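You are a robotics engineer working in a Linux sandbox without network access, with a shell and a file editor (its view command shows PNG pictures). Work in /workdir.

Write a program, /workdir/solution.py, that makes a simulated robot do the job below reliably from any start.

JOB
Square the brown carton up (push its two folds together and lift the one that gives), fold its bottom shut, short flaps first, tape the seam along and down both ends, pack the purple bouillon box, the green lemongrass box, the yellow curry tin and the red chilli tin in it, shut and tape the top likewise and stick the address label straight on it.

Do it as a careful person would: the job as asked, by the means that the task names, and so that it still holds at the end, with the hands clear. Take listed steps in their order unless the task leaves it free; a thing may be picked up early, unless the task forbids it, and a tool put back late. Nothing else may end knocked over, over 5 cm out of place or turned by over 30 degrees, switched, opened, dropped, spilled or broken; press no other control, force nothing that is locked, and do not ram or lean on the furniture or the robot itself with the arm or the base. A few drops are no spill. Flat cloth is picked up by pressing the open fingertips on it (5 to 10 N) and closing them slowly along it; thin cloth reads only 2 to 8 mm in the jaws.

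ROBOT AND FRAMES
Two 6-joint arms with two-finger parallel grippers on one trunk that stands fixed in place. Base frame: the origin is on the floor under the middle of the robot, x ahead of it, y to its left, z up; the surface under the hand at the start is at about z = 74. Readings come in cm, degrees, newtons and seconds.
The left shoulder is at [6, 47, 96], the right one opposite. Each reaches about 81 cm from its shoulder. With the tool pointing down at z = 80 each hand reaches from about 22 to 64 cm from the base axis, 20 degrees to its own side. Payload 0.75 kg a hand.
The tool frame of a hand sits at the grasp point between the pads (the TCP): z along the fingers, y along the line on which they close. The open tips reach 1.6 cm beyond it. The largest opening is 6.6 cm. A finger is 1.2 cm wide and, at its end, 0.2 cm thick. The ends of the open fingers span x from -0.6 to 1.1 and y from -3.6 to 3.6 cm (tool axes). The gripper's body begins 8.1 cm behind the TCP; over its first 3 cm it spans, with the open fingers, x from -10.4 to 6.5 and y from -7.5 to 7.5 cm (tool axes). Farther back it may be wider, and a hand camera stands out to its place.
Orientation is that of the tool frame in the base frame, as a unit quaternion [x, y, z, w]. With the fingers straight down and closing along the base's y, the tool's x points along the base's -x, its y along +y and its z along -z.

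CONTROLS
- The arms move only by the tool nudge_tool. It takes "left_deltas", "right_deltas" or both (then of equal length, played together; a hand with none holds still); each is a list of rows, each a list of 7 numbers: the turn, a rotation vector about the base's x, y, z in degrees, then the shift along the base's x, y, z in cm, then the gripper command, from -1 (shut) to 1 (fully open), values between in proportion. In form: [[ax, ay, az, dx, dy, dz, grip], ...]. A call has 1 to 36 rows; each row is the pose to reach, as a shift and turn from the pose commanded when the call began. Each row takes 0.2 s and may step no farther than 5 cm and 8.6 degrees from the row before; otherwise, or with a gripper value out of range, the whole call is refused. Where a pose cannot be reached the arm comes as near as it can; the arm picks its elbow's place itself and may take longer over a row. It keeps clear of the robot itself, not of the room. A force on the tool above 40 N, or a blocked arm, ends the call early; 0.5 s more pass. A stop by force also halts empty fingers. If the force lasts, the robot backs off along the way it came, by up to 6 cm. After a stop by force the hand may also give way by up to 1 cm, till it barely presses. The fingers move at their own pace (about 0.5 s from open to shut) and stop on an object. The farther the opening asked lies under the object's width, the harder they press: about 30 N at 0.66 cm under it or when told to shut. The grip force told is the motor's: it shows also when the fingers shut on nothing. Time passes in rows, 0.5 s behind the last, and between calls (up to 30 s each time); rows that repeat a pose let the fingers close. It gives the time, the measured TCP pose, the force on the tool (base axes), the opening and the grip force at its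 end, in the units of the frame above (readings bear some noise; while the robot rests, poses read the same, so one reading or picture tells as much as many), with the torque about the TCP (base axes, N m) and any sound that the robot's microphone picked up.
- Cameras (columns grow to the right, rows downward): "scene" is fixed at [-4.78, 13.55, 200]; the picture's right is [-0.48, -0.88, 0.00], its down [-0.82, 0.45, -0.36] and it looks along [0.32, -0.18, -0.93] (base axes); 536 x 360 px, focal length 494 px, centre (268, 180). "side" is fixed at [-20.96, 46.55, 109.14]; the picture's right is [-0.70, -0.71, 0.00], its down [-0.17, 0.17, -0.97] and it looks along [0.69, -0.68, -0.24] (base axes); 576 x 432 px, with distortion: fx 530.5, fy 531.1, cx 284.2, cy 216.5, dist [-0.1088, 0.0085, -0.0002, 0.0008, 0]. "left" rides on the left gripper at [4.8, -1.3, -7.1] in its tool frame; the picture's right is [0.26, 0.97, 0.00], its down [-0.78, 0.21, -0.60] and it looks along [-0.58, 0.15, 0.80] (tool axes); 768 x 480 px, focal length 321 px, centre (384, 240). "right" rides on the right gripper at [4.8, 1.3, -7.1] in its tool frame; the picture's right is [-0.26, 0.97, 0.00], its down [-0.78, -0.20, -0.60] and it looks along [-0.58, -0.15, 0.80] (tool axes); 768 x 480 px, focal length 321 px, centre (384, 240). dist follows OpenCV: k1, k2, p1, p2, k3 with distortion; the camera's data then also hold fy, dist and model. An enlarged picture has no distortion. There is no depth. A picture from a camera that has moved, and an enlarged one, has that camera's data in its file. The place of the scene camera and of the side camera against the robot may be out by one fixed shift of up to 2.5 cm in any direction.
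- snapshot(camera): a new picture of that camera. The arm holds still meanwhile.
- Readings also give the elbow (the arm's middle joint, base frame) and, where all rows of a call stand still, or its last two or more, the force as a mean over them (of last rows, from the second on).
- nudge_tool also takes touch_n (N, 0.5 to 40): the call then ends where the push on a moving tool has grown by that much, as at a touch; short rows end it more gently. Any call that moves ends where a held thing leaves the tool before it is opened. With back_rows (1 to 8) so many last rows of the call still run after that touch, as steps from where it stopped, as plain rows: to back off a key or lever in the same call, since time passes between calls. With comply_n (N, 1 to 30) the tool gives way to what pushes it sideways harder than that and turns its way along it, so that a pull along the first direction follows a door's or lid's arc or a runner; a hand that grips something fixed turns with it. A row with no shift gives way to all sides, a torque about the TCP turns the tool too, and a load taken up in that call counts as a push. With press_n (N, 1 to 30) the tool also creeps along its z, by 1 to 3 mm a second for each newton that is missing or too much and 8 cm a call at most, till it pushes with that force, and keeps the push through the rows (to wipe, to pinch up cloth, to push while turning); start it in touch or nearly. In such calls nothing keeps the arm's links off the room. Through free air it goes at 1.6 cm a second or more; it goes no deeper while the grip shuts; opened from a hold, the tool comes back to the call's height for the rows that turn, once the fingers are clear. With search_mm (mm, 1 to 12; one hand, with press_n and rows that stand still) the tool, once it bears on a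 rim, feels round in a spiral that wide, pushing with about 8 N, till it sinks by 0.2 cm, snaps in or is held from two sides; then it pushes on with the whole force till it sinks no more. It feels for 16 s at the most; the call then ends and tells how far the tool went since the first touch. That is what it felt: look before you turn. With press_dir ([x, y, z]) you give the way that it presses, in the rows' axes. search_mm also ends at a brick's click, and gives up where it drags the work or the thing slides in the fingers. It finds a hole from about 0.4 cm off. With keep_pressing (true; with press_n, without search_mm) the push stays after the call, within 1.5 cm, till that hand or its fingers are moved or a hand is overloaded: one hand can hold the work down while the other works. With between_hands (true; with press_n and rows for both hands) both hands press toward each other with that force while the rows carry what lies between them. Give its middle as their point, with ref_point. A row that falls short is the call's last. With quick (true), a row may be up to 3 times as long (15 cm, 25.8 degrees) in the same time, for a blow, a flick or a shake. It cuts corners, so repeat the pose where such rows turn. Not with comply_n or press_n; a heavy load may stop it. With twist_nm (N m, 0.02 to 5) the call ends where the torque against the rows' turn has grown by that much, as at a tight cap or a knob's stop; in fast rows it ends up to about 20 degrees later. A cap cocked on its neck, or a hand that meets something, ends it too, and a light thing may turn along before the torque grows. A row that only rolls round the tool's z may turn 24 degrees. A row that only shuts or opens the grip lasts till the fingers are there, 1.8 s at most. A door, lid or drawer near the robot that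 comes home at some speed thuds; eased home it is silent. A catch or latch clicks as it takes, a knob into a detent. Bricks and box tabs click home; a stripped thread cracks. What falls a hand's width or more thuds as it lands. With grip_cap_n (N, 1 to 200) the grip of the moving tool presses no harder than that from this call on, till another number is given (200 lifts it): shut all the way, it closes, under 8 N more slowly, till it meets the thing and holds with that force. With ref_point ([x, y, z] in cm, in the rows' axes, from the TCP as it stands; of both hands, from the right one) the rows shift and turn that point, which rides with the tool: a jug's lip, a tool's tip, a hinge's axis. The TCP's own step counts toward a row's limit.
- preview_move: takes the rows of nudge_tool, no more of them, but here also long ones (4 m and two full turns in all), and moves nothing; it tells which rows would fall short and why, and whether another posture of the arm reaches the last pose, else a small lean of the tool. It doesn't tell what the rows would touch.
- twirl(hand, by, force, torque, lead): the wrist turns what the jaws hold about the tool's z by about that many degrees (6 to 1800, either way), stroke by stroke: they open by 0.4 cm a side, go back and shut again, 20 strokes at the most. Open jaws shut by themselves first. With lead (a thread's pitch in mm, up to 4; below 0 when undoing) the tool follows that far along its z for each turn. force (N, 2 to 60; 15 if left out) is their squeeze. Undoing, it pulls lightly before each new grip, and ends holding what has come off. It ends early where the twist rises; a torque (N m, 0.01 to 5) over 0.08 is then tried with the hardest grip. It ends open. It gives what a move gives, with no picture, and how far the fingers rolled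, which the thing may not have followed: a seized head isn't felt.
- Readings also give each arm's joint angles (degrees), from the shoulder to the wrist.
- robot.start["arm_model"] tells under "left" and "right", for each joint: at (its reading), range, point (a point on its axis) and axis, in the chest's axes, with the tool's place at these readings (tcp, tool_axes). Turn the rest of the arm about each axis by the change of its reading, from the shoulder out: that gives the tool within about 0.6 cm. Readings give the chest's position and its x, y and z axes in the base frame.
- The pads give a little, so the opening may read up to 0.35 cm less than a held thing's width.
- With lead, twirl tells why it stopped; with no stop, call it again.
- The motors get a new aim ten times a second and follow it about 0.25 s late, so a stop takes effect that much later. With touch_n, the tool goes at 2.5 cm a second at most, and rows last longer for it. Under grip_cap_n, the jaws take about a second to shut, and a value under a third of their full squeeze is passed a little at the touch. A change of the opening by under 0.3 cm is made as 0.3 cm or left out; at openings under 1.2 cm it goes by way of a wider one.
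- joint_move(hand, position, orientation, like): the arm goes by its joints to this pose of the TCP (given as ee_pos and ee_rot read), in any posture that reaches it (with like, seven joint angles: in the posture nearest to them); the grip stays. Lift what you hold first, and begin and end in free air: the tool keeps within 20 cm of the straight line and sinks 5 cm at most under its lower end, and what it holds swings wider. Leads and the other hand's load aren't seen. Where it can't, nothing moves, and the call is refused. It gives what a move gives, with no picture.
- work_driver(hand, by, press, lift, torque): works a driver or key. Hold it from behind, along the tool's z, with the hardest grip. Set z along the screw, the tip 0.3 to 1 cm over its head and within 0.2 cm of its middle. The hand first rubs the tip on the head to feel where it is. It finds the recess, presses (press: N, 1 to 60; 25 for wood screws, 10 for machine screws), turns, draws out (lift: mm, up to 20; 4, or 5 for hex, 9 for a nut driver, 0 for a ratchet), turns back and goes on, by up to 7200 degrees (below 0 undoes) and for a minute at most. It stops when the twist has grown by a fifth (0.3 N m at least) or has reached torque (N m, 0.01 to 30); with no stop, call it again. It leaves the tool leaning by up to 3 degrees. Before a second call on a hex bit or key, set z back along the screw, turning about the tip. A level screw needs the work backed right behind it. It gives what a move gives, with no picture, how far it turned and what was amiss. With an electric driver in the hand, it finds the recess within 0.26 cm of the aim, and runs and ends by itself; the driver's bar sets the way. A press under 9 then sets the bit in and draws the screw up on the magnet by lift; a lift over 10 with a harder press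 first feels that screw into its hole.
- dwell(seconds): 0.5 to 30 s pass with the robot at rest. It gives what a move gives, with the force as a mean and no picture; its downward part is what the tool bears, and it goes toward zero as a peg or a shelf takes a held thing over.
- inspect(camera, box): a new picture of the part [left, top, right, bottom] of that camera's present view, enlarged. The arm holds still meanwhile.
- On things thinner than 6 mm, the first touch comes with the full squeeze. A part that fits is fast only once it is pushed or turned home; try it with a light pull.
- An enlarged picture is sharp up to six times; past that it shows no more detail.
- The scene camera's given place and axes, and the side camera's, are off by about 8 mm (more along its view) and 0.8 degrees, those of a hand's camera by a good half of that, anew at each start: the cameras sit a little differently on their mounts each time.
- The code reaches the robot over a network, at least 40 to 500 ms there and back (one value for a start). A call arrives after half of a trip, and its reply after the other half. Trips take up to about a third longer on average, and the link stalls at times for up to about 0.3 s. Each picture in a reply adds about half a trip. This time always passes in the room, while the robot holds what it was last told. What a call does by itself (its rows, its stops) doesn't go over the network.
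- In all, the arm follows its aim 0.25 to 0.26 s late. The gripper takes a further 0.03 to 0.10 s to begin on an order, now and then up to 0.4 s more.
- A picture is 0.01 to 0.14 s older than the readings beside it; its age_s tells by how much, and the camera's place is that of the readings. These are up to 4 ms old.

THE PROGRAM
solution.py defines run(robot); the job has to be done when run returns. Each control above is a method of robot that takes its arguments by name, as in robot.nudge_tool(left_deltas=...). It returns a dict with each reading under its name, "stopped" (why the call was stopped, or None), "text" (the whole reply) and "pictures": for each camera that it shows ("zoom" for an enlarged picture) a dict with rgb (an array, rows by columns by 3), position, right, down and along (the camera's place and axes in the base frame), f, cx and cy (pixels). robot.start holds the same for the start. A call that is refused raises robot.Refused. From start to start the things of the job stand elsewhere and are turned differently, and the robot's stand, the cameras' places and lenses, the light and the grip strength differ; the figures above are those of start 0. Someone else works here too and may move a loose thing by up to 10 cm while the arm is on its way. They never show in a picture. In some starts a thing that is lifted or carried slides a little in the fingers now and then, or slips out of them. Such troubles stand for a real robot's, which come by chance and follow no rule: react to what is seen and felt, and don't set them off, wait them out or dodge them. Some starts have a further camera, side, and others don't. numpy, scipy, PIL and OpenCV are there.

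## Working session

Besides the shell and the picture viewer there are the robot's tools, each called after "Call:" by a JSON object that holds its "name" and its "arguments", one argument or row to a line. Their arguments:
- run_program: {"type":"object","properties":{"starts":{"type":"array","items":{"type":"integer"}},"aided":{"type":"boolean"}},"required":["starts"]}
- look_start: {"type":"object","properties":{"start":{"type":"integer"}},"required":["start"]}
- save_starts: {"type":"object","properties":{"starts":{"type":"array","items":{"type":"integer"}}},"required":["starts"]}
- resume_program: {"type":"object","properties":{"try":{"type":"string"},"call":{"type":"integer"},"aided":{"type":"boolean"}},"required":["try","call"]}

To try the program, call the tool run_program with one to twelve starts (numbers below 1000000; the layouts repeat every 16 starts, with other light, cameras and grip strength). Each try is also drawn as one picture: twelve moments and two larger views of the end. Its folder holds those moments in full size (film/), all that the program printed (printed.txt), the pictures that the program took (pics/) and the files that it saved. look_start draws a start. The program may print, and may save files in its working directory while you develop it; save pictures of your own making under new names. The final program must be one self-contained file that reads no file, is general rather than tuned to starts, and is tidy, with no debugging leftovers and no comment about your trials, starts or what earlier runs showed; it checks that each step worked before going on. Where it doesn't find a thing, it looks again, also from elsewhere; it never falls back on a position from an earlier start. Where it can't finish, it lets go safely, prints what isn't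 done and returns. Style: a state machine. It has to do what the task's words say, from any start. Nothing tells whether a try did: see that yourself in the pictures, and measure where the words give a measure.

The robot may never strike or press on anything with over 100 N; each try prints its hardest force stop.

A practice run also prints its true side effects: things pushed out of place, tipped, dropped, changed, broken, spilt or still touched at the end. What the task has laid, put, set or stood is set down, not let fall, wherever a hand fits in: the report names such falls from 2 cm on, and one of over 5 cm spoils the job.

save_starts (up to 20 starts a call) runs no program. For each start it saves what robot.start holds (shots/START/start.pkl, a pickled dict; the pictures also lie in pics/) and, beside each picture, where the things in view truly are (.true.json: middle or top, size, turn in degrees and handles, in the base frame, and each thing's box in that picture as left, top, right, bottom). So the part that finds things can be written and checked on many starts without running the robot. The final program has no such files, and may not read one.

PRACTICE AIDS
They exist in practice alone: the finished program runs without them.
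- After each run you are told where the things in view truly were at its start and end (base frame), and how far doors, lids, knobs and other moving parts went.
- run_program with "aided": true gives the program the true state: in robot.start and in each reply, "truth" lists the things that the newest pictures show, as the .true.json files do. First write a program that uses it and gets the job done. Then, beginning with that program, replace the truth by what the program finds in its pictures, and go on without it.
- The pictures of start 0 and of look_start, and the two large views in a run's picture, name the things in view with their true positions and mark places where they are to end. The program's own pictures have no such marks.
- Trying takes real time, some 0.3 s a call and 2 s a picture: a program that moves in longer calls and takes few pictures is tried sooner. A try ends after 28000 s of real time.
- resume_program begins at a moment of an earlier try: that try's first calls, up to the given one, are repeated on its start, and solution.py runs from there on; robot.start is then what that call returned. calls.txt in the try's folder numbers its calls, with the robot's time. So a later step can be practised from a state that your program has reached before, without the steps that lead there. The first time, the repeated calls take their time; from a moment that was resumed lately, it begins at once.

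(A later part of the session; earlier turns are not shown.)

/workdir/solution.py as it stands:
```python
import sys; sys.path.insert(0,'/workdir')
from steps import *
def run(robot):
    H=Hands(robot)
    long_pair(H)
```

```bash
cd /workdir; ls; wc -l base.py steps.py solution.py dry.py
```

```text
__pycache__
base.py
dry.py
layout.py
mont.py
pics
runs
shots
solution.py
start0
steps.py
tmp
  375 base.py
  161 steps.py
    5 solution.py
   53 dry.py
  594 total
```

```bash
cd /workdir; cat base.py
```

```text
import numpy as np, cv2, time, os, pickle
from scipy.spatial.transform import Rotation as Rot
np.set_printoptions(precision=2, suppress=True, linewidth=160)
X, Y, Z = np.eye(3)
SIDES = ('left', 'right')
def V(*a): return np.array(a, float)
def unit(v):
    v = np.asarray(v, float); return v / max(np.linalg.norm(v), 1e-9)
def turn(axis, deg):
    x, y, z = unit(axis); K = np.array([[0, -z, y], [z, 0, -x], [-y, x, 0]]); a = np.radians(deg)
    return np.eye(3) + np.sin(a) * K + (1 - np.cos(a)) * K @ K
def rotvec(R): return np.degrees(Rot.from_matrix(R).as_rotvec())
def from_rotvec(v): return Rot.from_rotvec(np.radians(v)).as_matrix()
def pose(R=None, p=(0, 0, 0)):
    T = np.eye(4); T[:3, 3] = p
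    if R is not None: T[:3, :3] = R
    return T
def inv(T): return pose(T[:3, :3].T, -T[:3, :3].T @ T[:3, 3])
def at(T, p): return np.asarray(p, float) @ T[:3, :3].T + T[:3, 3]
def shifted(T, d):
    T = T.copy(); T[:3, 3] += d; return T
def about(point, axis, deg):
    R = turn(axis, deg); return pose(R, np.asarray(point) - R @ point)
def aim(z, y=None, x=None):
    z = unit(z)
    if y is None: y = np.cross(z, x)
    y = unit(y - z * (np.asarray(y) @ z))
    return np.column_stack([np.cross(y, z), y, z])
def heading(deg): return V(np.cos(np.radians(deg)), np.sin(np.radians(deg)), 0)
def blend(A, B, t):
    return pose(from_rotvec(rotvec(B[:3, :3] @ A[:3, :3].T) * t) @ A[:3, :3], A[:3, 3] + (B[:3, 3] - A[:3, 3]) * t)
def gap(A, B): return np.linalg.norm(A[:3, 3] - B[:3, 3]), np.linalg.norm(rotvec(B[:3, :3] @ A[:3, :3].T))

LIM = np.array([[-175, 175], [-104, 70], [2, 178], [-175, 175], [-105, 126], [-175, 175]], float)
L1, L2, L3, OFF = np.hypot(6, 30), 30.0, 20.0, np.degrees(np.arctan2(6, 30))
R0 = np.column_stack([-Z, Y, X])
def sgn(side): return 1.0 if side == 'left' else -1.0
def shoulder(side): return V(6, 47 * sgn(side), 96)
def fk(side, q, links=False):
    s = sgn(side)
    R = turn(Z, -s * q[0]) @ turn(Y, q[1])
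    e = shoulder(side) + R @ V(6, 0, 30)
    R = R @ turn(Y, q[2] - 90)
    w = e + R @ V(30, 0, 0)
    R = R @ turn(X, -s * q[3]) @ turn(Y, q[4]) @ turn(X, -s * q[5])
    T = pose(R @ R0, w + R @ V(20, 0, 0))
    return (T, e, w) if links else T
def ik(side, T):
    """all postures (elbow up)"""
    s = sgn(side)
    w = T[:3, 3] - L3 * T[:3, 2] - shoulder(side)
    d = np.linalg.norm(w)
    if d > L1 + L2 - 0.05: return []
    q0 = -s * np.degrees(np.arctan2(w[1], w[0]))
    a = np.degrees(np.arccos(np.clip((L1 ** 2 + d * d - L2 ** 2) / (2 * L1 * d), -1, 1)))
    b = np.degrees(np.arccos(np.clip((L1 ** 2 + L2 ** 2 - d * d) / (2 * L1 * L2), -1, 1)))
    q1 = np.degrees(np.arctan2(np.hypot(w[0], w[1]), w[2])) - a - OFF
    q2 = 180 - b + OFF
    R = (turn(Z, -s * q0) @ turn(Y, q1 + q2 - 90)).T @ T[:3, :3] @ R0.T
    out = []
    for f in (1, -1):
        q4 = f * np.degrees(np.arccos(np.clip(R[0, 0], -1, 1)))
        q3 = np.degrees(np.arctan2(f * R[1, 0], -f * R[2, 0]))
        q5 = np.degrees(np.arctan2(f * R[0, 1], f * R[0, 2]))
        out.append(V(q0, q1, q2, -s * q3, q4, -s * q5))
    return out
def margin(q): return min((q - LIM[:, 0]).min(), (LIM[:, 1] - q).min())

def arm_angles(side, T):
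    w = T[:3, 3] - L3 * T[:3, 2] - shoulder(side); d = min(np.linalg.norm(w), L1 + L2 - 0.05)
    a = np.degrees(np.arccos(np.clip((L1 ** 2 + d * d - L2 ** 2) / (2 * L1 * d), -1, 1)))
    b = np.degrees(np.arccos(np.clip((L1 ** 2 + L2 ** 2 - d * d) / (2 * L1 * L2), -1, 1)))
    return V(-sgn(side) * np.degrees(np.arctan2(w[1], w[0])), np.degrees(np.arctan2(np.hypot(w[0], w[1]), w[2])) - a - OFF, 180 - b + OFF)

def saved_state(t, pos=None):
    import glob
    for name in sorted(glob.glob('/workdir/runs/*/states.pkl'), reverse=True):
        hit = None
        with open(name, 'rb') as f:
            try:
                while True:
                    st = pickle.load(f)
                    if abs(st['last']['time_s'] - t) < 0.051 and (pos is None or np.abs(np.subtract(st['last']['right_ee_pos'], pos)).max() < 0.1): hit = st
            except EOFError: pass
        if hit: return hit
class Hands:
    def __init__(self, robot):
        self.robot = robot; self.truth = {}; self.seen = {}; self.n = 0
        self.take(robot.start)
        self.cmd = {s: self.tcp(s) for s in SIDES}
        self.aim = {s: self.tcp(s) for s in SIDES}
        self.grip = {s: (-1.0 if self.r[s + '_grip_force'] > 3 else self.r[s + '_grip_width'] / 3.3 - 1) for s in SIDES}
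        self.grip = {s: (1.0 if g > 0.97 else g) for s, g in self.grip.items()}
        self.way = {s: np.zeros(3) for s in SIDES}
        self.slack = {s: np.array([[0, 0.12], [-0.5, 0.65], [-0.2, 0.38]]) for s in SIDES}
        self.doubt = {s: np.array([np.diag([0.05, 0.005]), np.diag([0.2, 0.05]), np.diag([0.2, 0.03])]) for s in SIDES}
        self.things = {}; self.memo = {}
        self.dry = type(robot).__name__ == 'Mock'
        st = getattr(robot, 'state', None) if self.dry else self.r['time_s'] > 0 and saved_state(self.r['time_s'], self.r['right_ee_pos'])
        if st: self.__dict__.update(st)
        elif self.r['time_s'] > 0: print('no saved state')
    def keep(self):
        if not self.dry:
            with open('states.pkl', 'ab') as f: pickle.dump(dict({k: getattr(self, k) for k in 'n cmd aim grip way slack doubt things memo truth seen'.split()}, last={k: v for k, v in self.r.items() if k not in ('pictures', 'truth', 'text')}), f)
    def take(self, r):
        if 'left_ee_pos' in r: self.r = r
        if 'truth' in r: self.truth = {t['name']: t for t in r['truth']}; self.seen.update(self.truth)
        return r
    def tcp(self, s): return pose(Rot.from_quat(self.r[s + '_ee_rot']).as_matrix(), self.r[s + '_ee_pos'])
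    def q(self, s): return np.delete(np.array(self.r[s + '_joint angles'], float), 2)
    def force(self, s): return np.array(self.r[s + '_wrist_force'], float)
    def width(self, s): return self.r[s + '_grip_width']
    def call(self, name, **k):
        self.n += 1; r = self.take(getattr(self.robot, name)(**k)); self.keep()
        return r
    def lead(self, s, path):
        """commands that carry the joints through their dead band onto the wanted poses"""
        out = []; last = arm_angles(s, self.aim[s])
        for T in path:
            q = arm_angles(s, T); step = q - last; last = q
            self.way[s] = np.clip(self.way[s] + step / 0.08, -1, 1)
            extra = self.slack[s][:, 0] + self.slack[s][:, 1] * self.way[s]
            out.append(fk(s, [*(q + extra), 0, 0, 0]) @ inv(fk(s, [*q, 0, 0, 0])) @ T)
        return out
    def learn(self, s, before):
        now = arm_angles(s, self.tcp(s)); miss = arm_angles(s, self.cmd[s]) - now
        for j in range(3):
            if abs(self.way[s][j]) == 1 and (now[j] - before[j]) * self.way[s][j] > 0.3:
                h = V(1, self.way[s][j]); P = self.doubt[s][j] + np.diag([0.02, 0.0005]); e = miss[j] - h @ self.slack[s][j]
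                if abs(e) < 1.2:
                    k = P @ h / (h @ P @ h + 0.04); self.slack[s][j] += k * e; self.doubt[s][j] = P - np.outer(k, h @ P)
    def play(self, paths, grips=None, free=True, **opt):
        """paths: side -> list of poses (one per row)"""
        n = max(len(p) for p in paths.values())
        for k in range(0, n, 36):
            args = {}; before = {s: arm_angles(s, self.tcp(s)) for s in paths}
            for s, p in paths.items():
                p = (list(p) + [p[-1]] * n)[k:min(n, k + 36)]
                g = (grips or {}).get(s, self.grip[s])
                g = [g] * n if np.isscalar(g) else (list(g) + [g[-1]] * n)
                C = self.cmd[s]; led = self.lead(s, p)
                for i, T in enumerate(led):
                    A = led[i - 1] if i else C
                    led[i] = blend(A, T, min(1, 1 / max(1e-6, *(np.array(gap(A, T)) / (4.9, 8.4)))))
                args[s + '_deltas'] = [[*map(float, rotvec(T[:3, :3] @ C[:3, :3].T)), *map(float, T[:3, 3] - C[:3, 3]), float(g[k + i])] for i, T in enumerate(led)]
                self.cmd[s], self.aim[s], self.grip[s] = led[-1].copy(), p[-1].copy(), g[k + len(p) - 1]
            r = self.call('nudge_tool', **args, **opt)
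            if r['stopped'] or 'short' in r['text']:
                print('  !', self.n, r['stopped'], [l[:150] for l in r['text'].split('\n') if 'short' in l])
                for s in paths: self.cmd[s] = self.tcp(s); self.aim[s] = self.tcp(s); self.way[s] *= 0
                self.keep(); return r
            if free:
                for s in paths: self.learn(s, before[s])
        self.keep(); return r
    def move(self, left=None, right=None, cm=3.0, deg=6.5, gl=None, gr=None, hold=0, **opt):
        """waypoints per hand (equal count), straight between them"""
        goals = {s: (g if isinstance(g, list) else [g]) for s, g in (('left', left), ('right', right)) if g is not None}
        grips = {s: g for s, g in (('left', gl), ('right', gr)) if g is not None}
        for s in grips: goals.setdefault(s, [self.aim[s]])
        m = max(len(g) for g in goals.values())
        goals = {s: g + [g[-1]] * (m - len(g)) for s, g in goals.items()}
        paths = {s: [] for s in goals}; last = {s: self.aim[s] for s in goals}
        for i in range(m):
            n = max(1, *[int(np.ceil(max(np.array(gap(last[s], goals[s][i])) / (cm, deg)) - 1e-6)) for s in goals])
            for s in goals:
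                paths[s] += [blend(last[s], goals[s][i], (k + 1) / n) for k in range(n)]
                last[s] = goals[s][i]
        for s in goals: paths[s] += [last[s]] * hold
        return self.play(paths, grips, **opt)
    def swing(self, s, T, q=None):
        if q is None:
            c = [q for q in ik(s, T) if margin(q) > 0]
            q = min(c, key=lambda q: np.abs(q - self.q(s)).sum()) if c else None
        k = {} if q is None else dict(like=[float(v) for v in np.insert(q, 2, 0)])
        r = self.call('joint_move', hand=s, position=[float(v) for v in T[:3, 3]], orientation=[float(v) for v in Rot.from_matrix(T[:3, :3]).as_quat()], **k)
        self.cmd[s] = self.tcp(s) if r['stopped'] else T.copy()
        self.aim[s] = self.tcp(s); self.way[s] *= 0; self.doubt[s][:, 0, 0] += (0.02, 0.4, 0.2)
        if r['stopped']: print('  ! swing', self.n, r['stopped'])
        self.keep(); return r
    def snap(self, cam): return self.call('snapshot', camera=cam)['pictures'][cam]
    def zoom(self, cam, box): return self.call('inspect', camera=cam, box=[int(v) for v in box])['pictures']['zoom']
    def show(self, tag='', which='lr'):
        f = lambda v: ','.join(f'{x:.1f}' for x in v); g = lambda v: ','.join(f'{x:.0f}' for x in v)
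        print(f"[{self.n}] {tag}", *[f"{s[0].upper()} p({f(self.tcp(s)[:3, 3])}) e({f(self.tcp(s)[:3, 3] - self.aim[s][:3, 3])}) F({g(self.force(s))}) w{self.width(s):.1f}" for s in SIDES if s[0] in which])
def project(pic, P):
    d = np.asarray(P, float) - pic['position']
    z = d @ np.asarray(pic['along']); x = d @ np.asarray(pic['right']) / z; y = d @ np.asarray(pic['down']) / z
    if 'dist' in pic:
        k1, k2, p1, p2, k3 = pic['dist']; r2 = x * x + y * y; g = 1 + k1 * r2 + k2 * r2 ** 2 + k3 * r2 ** 3
        x, y = x * g + 2 * p1 * x * y + p2 * (r2 + 2 * x * x), y * g + p1 * (r2 + 2 * y * y) + 2 * p2 * x * y
    return np.stack([pic['cx'] + pic['f'] * x, pic['cy'] + pic.get('fy', pic['f']) * y], -1)
def ray(pic, uv):
    uv = np.asarray(uv, float)
    return np.asarray(pic['along']) + ((uv[..., :1] - pic['cx']) * np.asarray(pic['right']) + (uv[..., 1:] - pic['cy']) * np.asarray(pic['down'])) / pic['f']
def on_level(pic, uv, z):
    d = ray(pic, uv); return pic['position'] + d * ((z - pic['position'][2]) / d[..., 2:])
def zoom_at(H, cam, P, size):
    pic = H.robot.start['pictures'][cam] if cam in H.robot.start.get('pictures', {}) else H.__dict__.setdefault('_' + cam, None) or H.snap(cam)
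    H.__dict__['_' + cam] = pic
    h, w = pic['rgb'].shape[:2]
    c = project(pic, P); r = min(w / 2, pic['f'] * size / 2 / np.linalg.norm(np.asarray(P) - pic['position'])); ry = r * h / w
    c = np.clip(c, [r, ry], [w - r, h - ry])
    return H.zoom(cam, [c[0] - r, c[1] - ry, c[0] + r, c[1] + ry])
def look_pose(side, eye, target, up=Z):
    """tool pose whose camera sits at eye and looks at target; tool x leans toward up"""
    s = sgn(side)
    al = unit(V(-0.58, 0.15 * s, 0.80)); c = V(4.8, -1.3 * s, -7.1)
    R = aim(np.asarray(target) - eye, x=up) @ aim(al, x=X).T
    return pose(R, eye - R @ c)

TABLE, TIP = 74.0, 1.6
def box_points(x, y, z, n=3):
    return np.stack(np.meshgrid(np.linspace(*x, n), np.linspace(*y, n), np.linspace(*z, n)), -1).reshape(-1, 3)
def hand_points(side, w):
    pts = []
    for d in (0, 1.5, 3, 4.5, 6.4, 8.5):
        hx = 0.55 + 0.33 * d if d < 7 else 2.0
        for s in (1, -1):
            for y in (w / 2 + 0.07 * max(0, d - 1.5), w / 2 + min(2.6, 0.2 + 0.37 * d)):
                pts += [(hx, s * y, TIP - d), (-hx, s * y, TIP - d)]
    c = -1.3 * sgn(side)
    return np.vstack([pts, box_points((-3, 2.7), (-7.5, 7.5), (-11, -8.1), 4), box_points((-3.5, 2), (-2.5, 2.5), (-22, -11), 4),
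                      box_points((4.3, 6.5), (c - 1.2, c + 1.2), (-9.5, -7), 2), box_points((-11.5, -5), (-2.3, 2.3), (-14, -9))])
def tip_pose(R, p, off=(0, 0, TIP)): return pose(R, np.asarray(p) - R @ np.asarray(off, float))
def best_q(side, T):
    c = ik(side, T)
    return c[0].round(0) if c else None
def carton_truth(H, tag=''):
    t = H.truth; out = []
    if 'brown carton' in t: c = t['brown carton']; out.append(f"C {c['centre']} yaw {c['yaw']} tilt {c['tilt']}")
    for n, e in sorted(t.items()):
        if 'now' in e: (abs(e['now']) > 0.6 and 'back wall' not in n and 'right wall' not in n) and out.append(''.join(w[0] for w in n.split()[2:]) + f":{e['now']:.1f}")
    print('    truth', tag, ' '.join(out))

def tilt(d, t): return unit(unit(d) * np.sin(np.radians(t)) - Z * np.cos(np.radians(t)))
def feel(H, s, d, most, step=0.35, lag=0.45):
    """step along d until the hand stays behind; returns measured pose at contact, leaves it pressing"""
    d = unit(d); last = H.tcp(s)[:3, 3] @ d; behind = max(-0.2, min(0.2, H.aim[s][:3, 3] @ d - last))
    for k in range(int(most / step) + 1):
        H.move(**{s: shifted(H.aim[s], d * step)}, hold=1, free=False)
        now = H.tcp(s)[:3, 3] @ d
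        if now - last < 0.5 * step and (H.aim[s][:3, 3] @ d - now - behind > lag or -H.force(s) @ d > 11): return H.tcp(s)
        last = now
    return None
def follow(side, poses, q=None):
    """joint paths through the poses: list of (worst margin, [q...])"""
    sols = [ik(side, T) for T in poses]
    if not all(sols): return []
    out = []
    for first in (sols[0] if q is None else [min(sols[0], key=lambda a: np.abs((a - q + 180) % 360 - 180).sum())]):
        qs = [first if q is None else q + (first - q + 180) % 360 - 180]
        for c in sols[1:]:
            d = min([(a - qs[-1] + 180) % 360 - 180 for a in c], key=lambda d: np.abs(d).sum())
            qs.append(qs[-1] + d)
        out.append((min(margin(a) for a in qs), qs))
    return sorted(out, key=lambda o: -o[0])
def dense(poses, cm=2.0, deg=6.0):
    out = [poses[0]]
    for B in poses[1:]:
        A = out[-1]; n = max(1, int(np.ceil(max(np.array(gap(A, B)) / (cm, deg)) - 1e-6)))
        out += [blend(A, B, (k + 1) / n) for k in range(n)]
    return out
def check(side, poses, tag=''):
    r = follow(side, dense(poses))
    print('  check', side, tag, [(round(m), qs[0].round(0).tolist(), qs[-1].round(0).tolist()) for m, qs in r[:1]])
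    return r[0][1][0] if r else None

def frame(H):
    c = H.truth['brown carton']; u = heading(c['yaw']); return V(*c['centre'][:2], TABLE), u, np.cross(Z, u)
def load_pic(path):
    import json
    p = json.load(open(path.replace('.png', '.json'))); p = {k: (np.array(v, float) if isinstance(v, list) else v) for k, v in p.items()}
    p['rgb'] = cv2.imread(path)[..., ::-1].copy(); return p
def rectify(pic, origin, a, b, ra, rb, k):
    """picture of the plane origin + s*a + t*b; columns follow a, rows follow b"""
    s, t = np.meshgrid(np.arange(ra[0], ra[1], 1 / k), np.arange(rb[0], rb[1], 1 / k))
    uv = project(pic, origin + s[..., None] * a + t[..., None] * b).astype(np.float32)
    return cv2.remap(pic['rgb'], uv[..., 0], uv[..., 1], cv2.INTER_LINEAR)
def gridded(im, ra, rb, k, step=2):
    im = np.ascontiguousarray(im[..., ::-1])
    for s in range(int(np.ceil(ra[0] / step)) * step, int(ra[1]), step):
        for t in range(int(np.ceil(rb[0] / step)) * step, int(rb[1]), step):
            cv2.circle(im, (int((s - ra[0]) * k), int((t - rb[0]) * k)), 1, (0, 255, 0), -1)
        cv2.putText(im, str(s), (int((s - ra[0]) * k) - 6, 12), 0, 0.4, (255, 0, 0))
    for t in range(int(np.ceil(rb[0] / step)) * step, int(rb[1]), step): cv2.putText(im, str(t), (0, int((t - rb[0]) * k) + 4), 0, 0.4, (255, 0, 0))
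    return im
ROLLER = V(14.15, -5.05, 0)
def gun_true(H):
    """gun pose from truth, assuming its g_z stays level or near: from centre, handle point"""
    g = H.truth['red tape gun']; t = np.radians(g['tilt'])
    gx = heading(g['yaw']) * np.cos(t) - Z * np.sin(t); gy = heading(g['yaw'] + 90)
    return pose(np.column_stack([gx, gy, np.cross(gx, gy)]), g['centre'])
def gun_pose(nose, travel, lean):
    """gun hanging nose down, handle leaning toward the travel direction by lean degrees"""
    gx = -Z * np.cos(np.radians(lean)) - travel * np.sin(np.radians(lean)); gz = np.cross(travel, -Z) * 1.0
    gz = np.cross(-Z, -travel); R = np.column_stack([gx, np.cross(gz, gx), gz])
    return pose(R, nose - R @ ROLLER)

def settle(H, n=2, tol=0.12, axes=None, gain=0.8, **want):
    """correct the aim until the measured place is the wanted one (under load)"""
    for k in range(n):
        e = {s: (T[:3, 3] - H.tcp(s)[:3, 3]) for s, T in want.items()}
        if axes is not None: e = {s: d * axes for s, d in e.items()}
        if max(np.linalg.norm(d) for d in e.values()) < tol: break
        H.move(**{s: shifted(H.aim[s], gain * d) for s, d in e.items()}, hold=1, free=False)
def wall_angle(H):
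    t = H.truth
    if 'brown carton left wall' in t: return t['brown carton left wall']['now']
    if 'brown carton back wall' in t: return 180 - t['brown carton back wall']['now']
def sind(a): return np.sin(np.radians(a))
def cosd(a): return np.cos(np.radians(a))
def radial(side, p): return unit((np.asarray(p, float) - shoulder(side)) * (1, 1, 0))
def start_q(side, poses):
    r = follow(side, dense(poses))
    if not r or r[0][0] < 2: print('  check', side, 'fails', r and (round(r[0][0]), r[0][1][0].round(0), r[0][1][-1].round(0)))
    return r[0][1][0] if r else None
def enter(H, side, path, direct=True):
    """bring the hand to path[0] in a posture from which the whole path can be followed"""
    r = follow(side, dense([H.aim[side]] + path), H.q(side)) if direct else []
    if r and r[0][0] > 5 and np.abs(np.diff(r[0][1], axis=0)).max() < 20: return H.move(**{side: path[0]})
    return H.swing(side, path[0], start_q(side, path))


def other(side): return 'left' if side == 'right' else 'right'
def block(R, centre, size): return inv(pose(R, centre)), np.asarray(size, float) / 2
def distance(blocks, P):
    """signed distance of each point from the nearest block"""
    out = np.full(len(P), 99.0)
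    for T, half in blocks:
        d = np.abs(at(T, P)) - half
        out = np.minimum(out, np.linalg.norm(np.maximum(d, 0), axis=1) + np.minimum(d.max(1), 0))
    return out
_hp = {}
def body(side, q, w):
    """points on the arm and their radii"""
    T, e, wr = fk(side, q, True); k = (side, round(w))
    if k not in _hp: _hp[k] = hand_points(side, k[1])
    t = np.linspace(0, 1, 8)[:, None]
    links = np.vstack([wr + t * (e - wr), wr + t[:3] * (T[:3, 3] - wr), e + t[:5] * (shoulder(side) - e)])
    return np.vstack([at(T, _hp[k]), links]), np.r_[np.zeros(len(_hp[k])), np.full(len(links), 3.5)]
FIXED = [block(np.eye(3), (50, 0, TABLE - 20), (200, 300, 40)), block(np.eye(3), (-1, 0, 65), (40, 300, 40)), block(np.eye(3), (86, -5, 85), (40, 300, 40))]
def room(H, side, q, skip=(), peer=None):
    P, r = body(side, q, H.width(side))
    c = (distance(FIXED + [b for n, bs in H.things.items() if n not in skip for b in bs], P) - r).min()
    Q, rq = peer or body(other(side), H.q(other(side)), H.width(other(side)))
    return min(c, (np.linalg.norm(P[::2, None] - Q[None, ::2], axis=2) - r[::2, None] - rq[None, ::2]).min() - 2)
def route(H, side, a, b, want=3.0):
    """joint waypoints from a to b that keep clear"""
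    peer = body(other(side), H.q(other(side)), H.width(other(side)))
    ca, cb = room(H, side, a, peer=peer), room(H, side, b, peer=peer)
    def clear(p, q, cp, cq):
        n = int(np.abs((q - p) * (1, 1, 1, .4, .5, .3)).max() / 3) + 2; low = min(fk(side, p)[2, 3], fk(side, q)[2, 3]) - 4
        for t in sorted(np.linspace(0, 1, n + 1)[1:-1], key=lambda t: abs(t - 0.5)):
            x = p + (q - p) * t; T = fk(side, x); A, B = fk(side, p)[:3, 3], fk(side, q)[:3, 3]
            if T[2, 3] < low or np.linalg.norm(T[:3, 3] - A - (B - A) * t) > 16: return False
            if room(H, side, x, peer=peer) < min(want, cp - 0.3 + 8 * t, cq - 0.3 + 8 * (1 - t)): return False
        return True
    if clear(a, b, ca, cb): return [b]
    rng = np.random.default_rng(0); trees = [[(a, None)], [(b, None)]]
    for k in range(400):
        x = a + (b - a) * rng.uniform(0, 1) + rng.normal(0, 1, 6) * V(14, 12, 14, 20, 20, 20) * (0.5 + k / 150) + V(-8, -12, 0, 0, 0, 0)
        if margin(x) < 4 or room(H, side, x, peer=peer) < want + 0.5: continue
        links = [next((n for n in sorted(t, key=lambda n: np.abs(n[0] - x).sum())[:3] + t[:1] if clear(n[0], x, c if n[1] is None else 9, 9)), None) for t, c in zip(trees, (ca, cb))]
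        if all(l is not None for l in links):
            chain = lambda n: [] if n is None else chain(n[1]) + [n[0]]
            return chain(links[0])[1:] + [x] + chain(links[1])[::-1]
        for t, l in zip(trees, links):
            if l is not None: t.append((x, l))
    raise RuntimeError(f'no route for {side}: room {ca:.1f} -> {cb:.1f}')
def goto(H, side, path):
    """bring the hand to path[0], clear of everything, in a posture from which the path can be followed"""
    ways = follow(side, dense(path)); now = H.q(side)
    assert ways and ways[0][0] > 0, ('check', side, 'cannot follow', ways and (ways[0][0], ways[0][1][0], ways[0][1][-1]))
    q = min((w for w in ways if w[0] > min(10, ways[0][0] - 1)), key=lambda w: np.abs(w[1][0] - now).sum())[1][0]
    for x in route(H, side, now, q): H.swing(side, fk(side, x), x)
```

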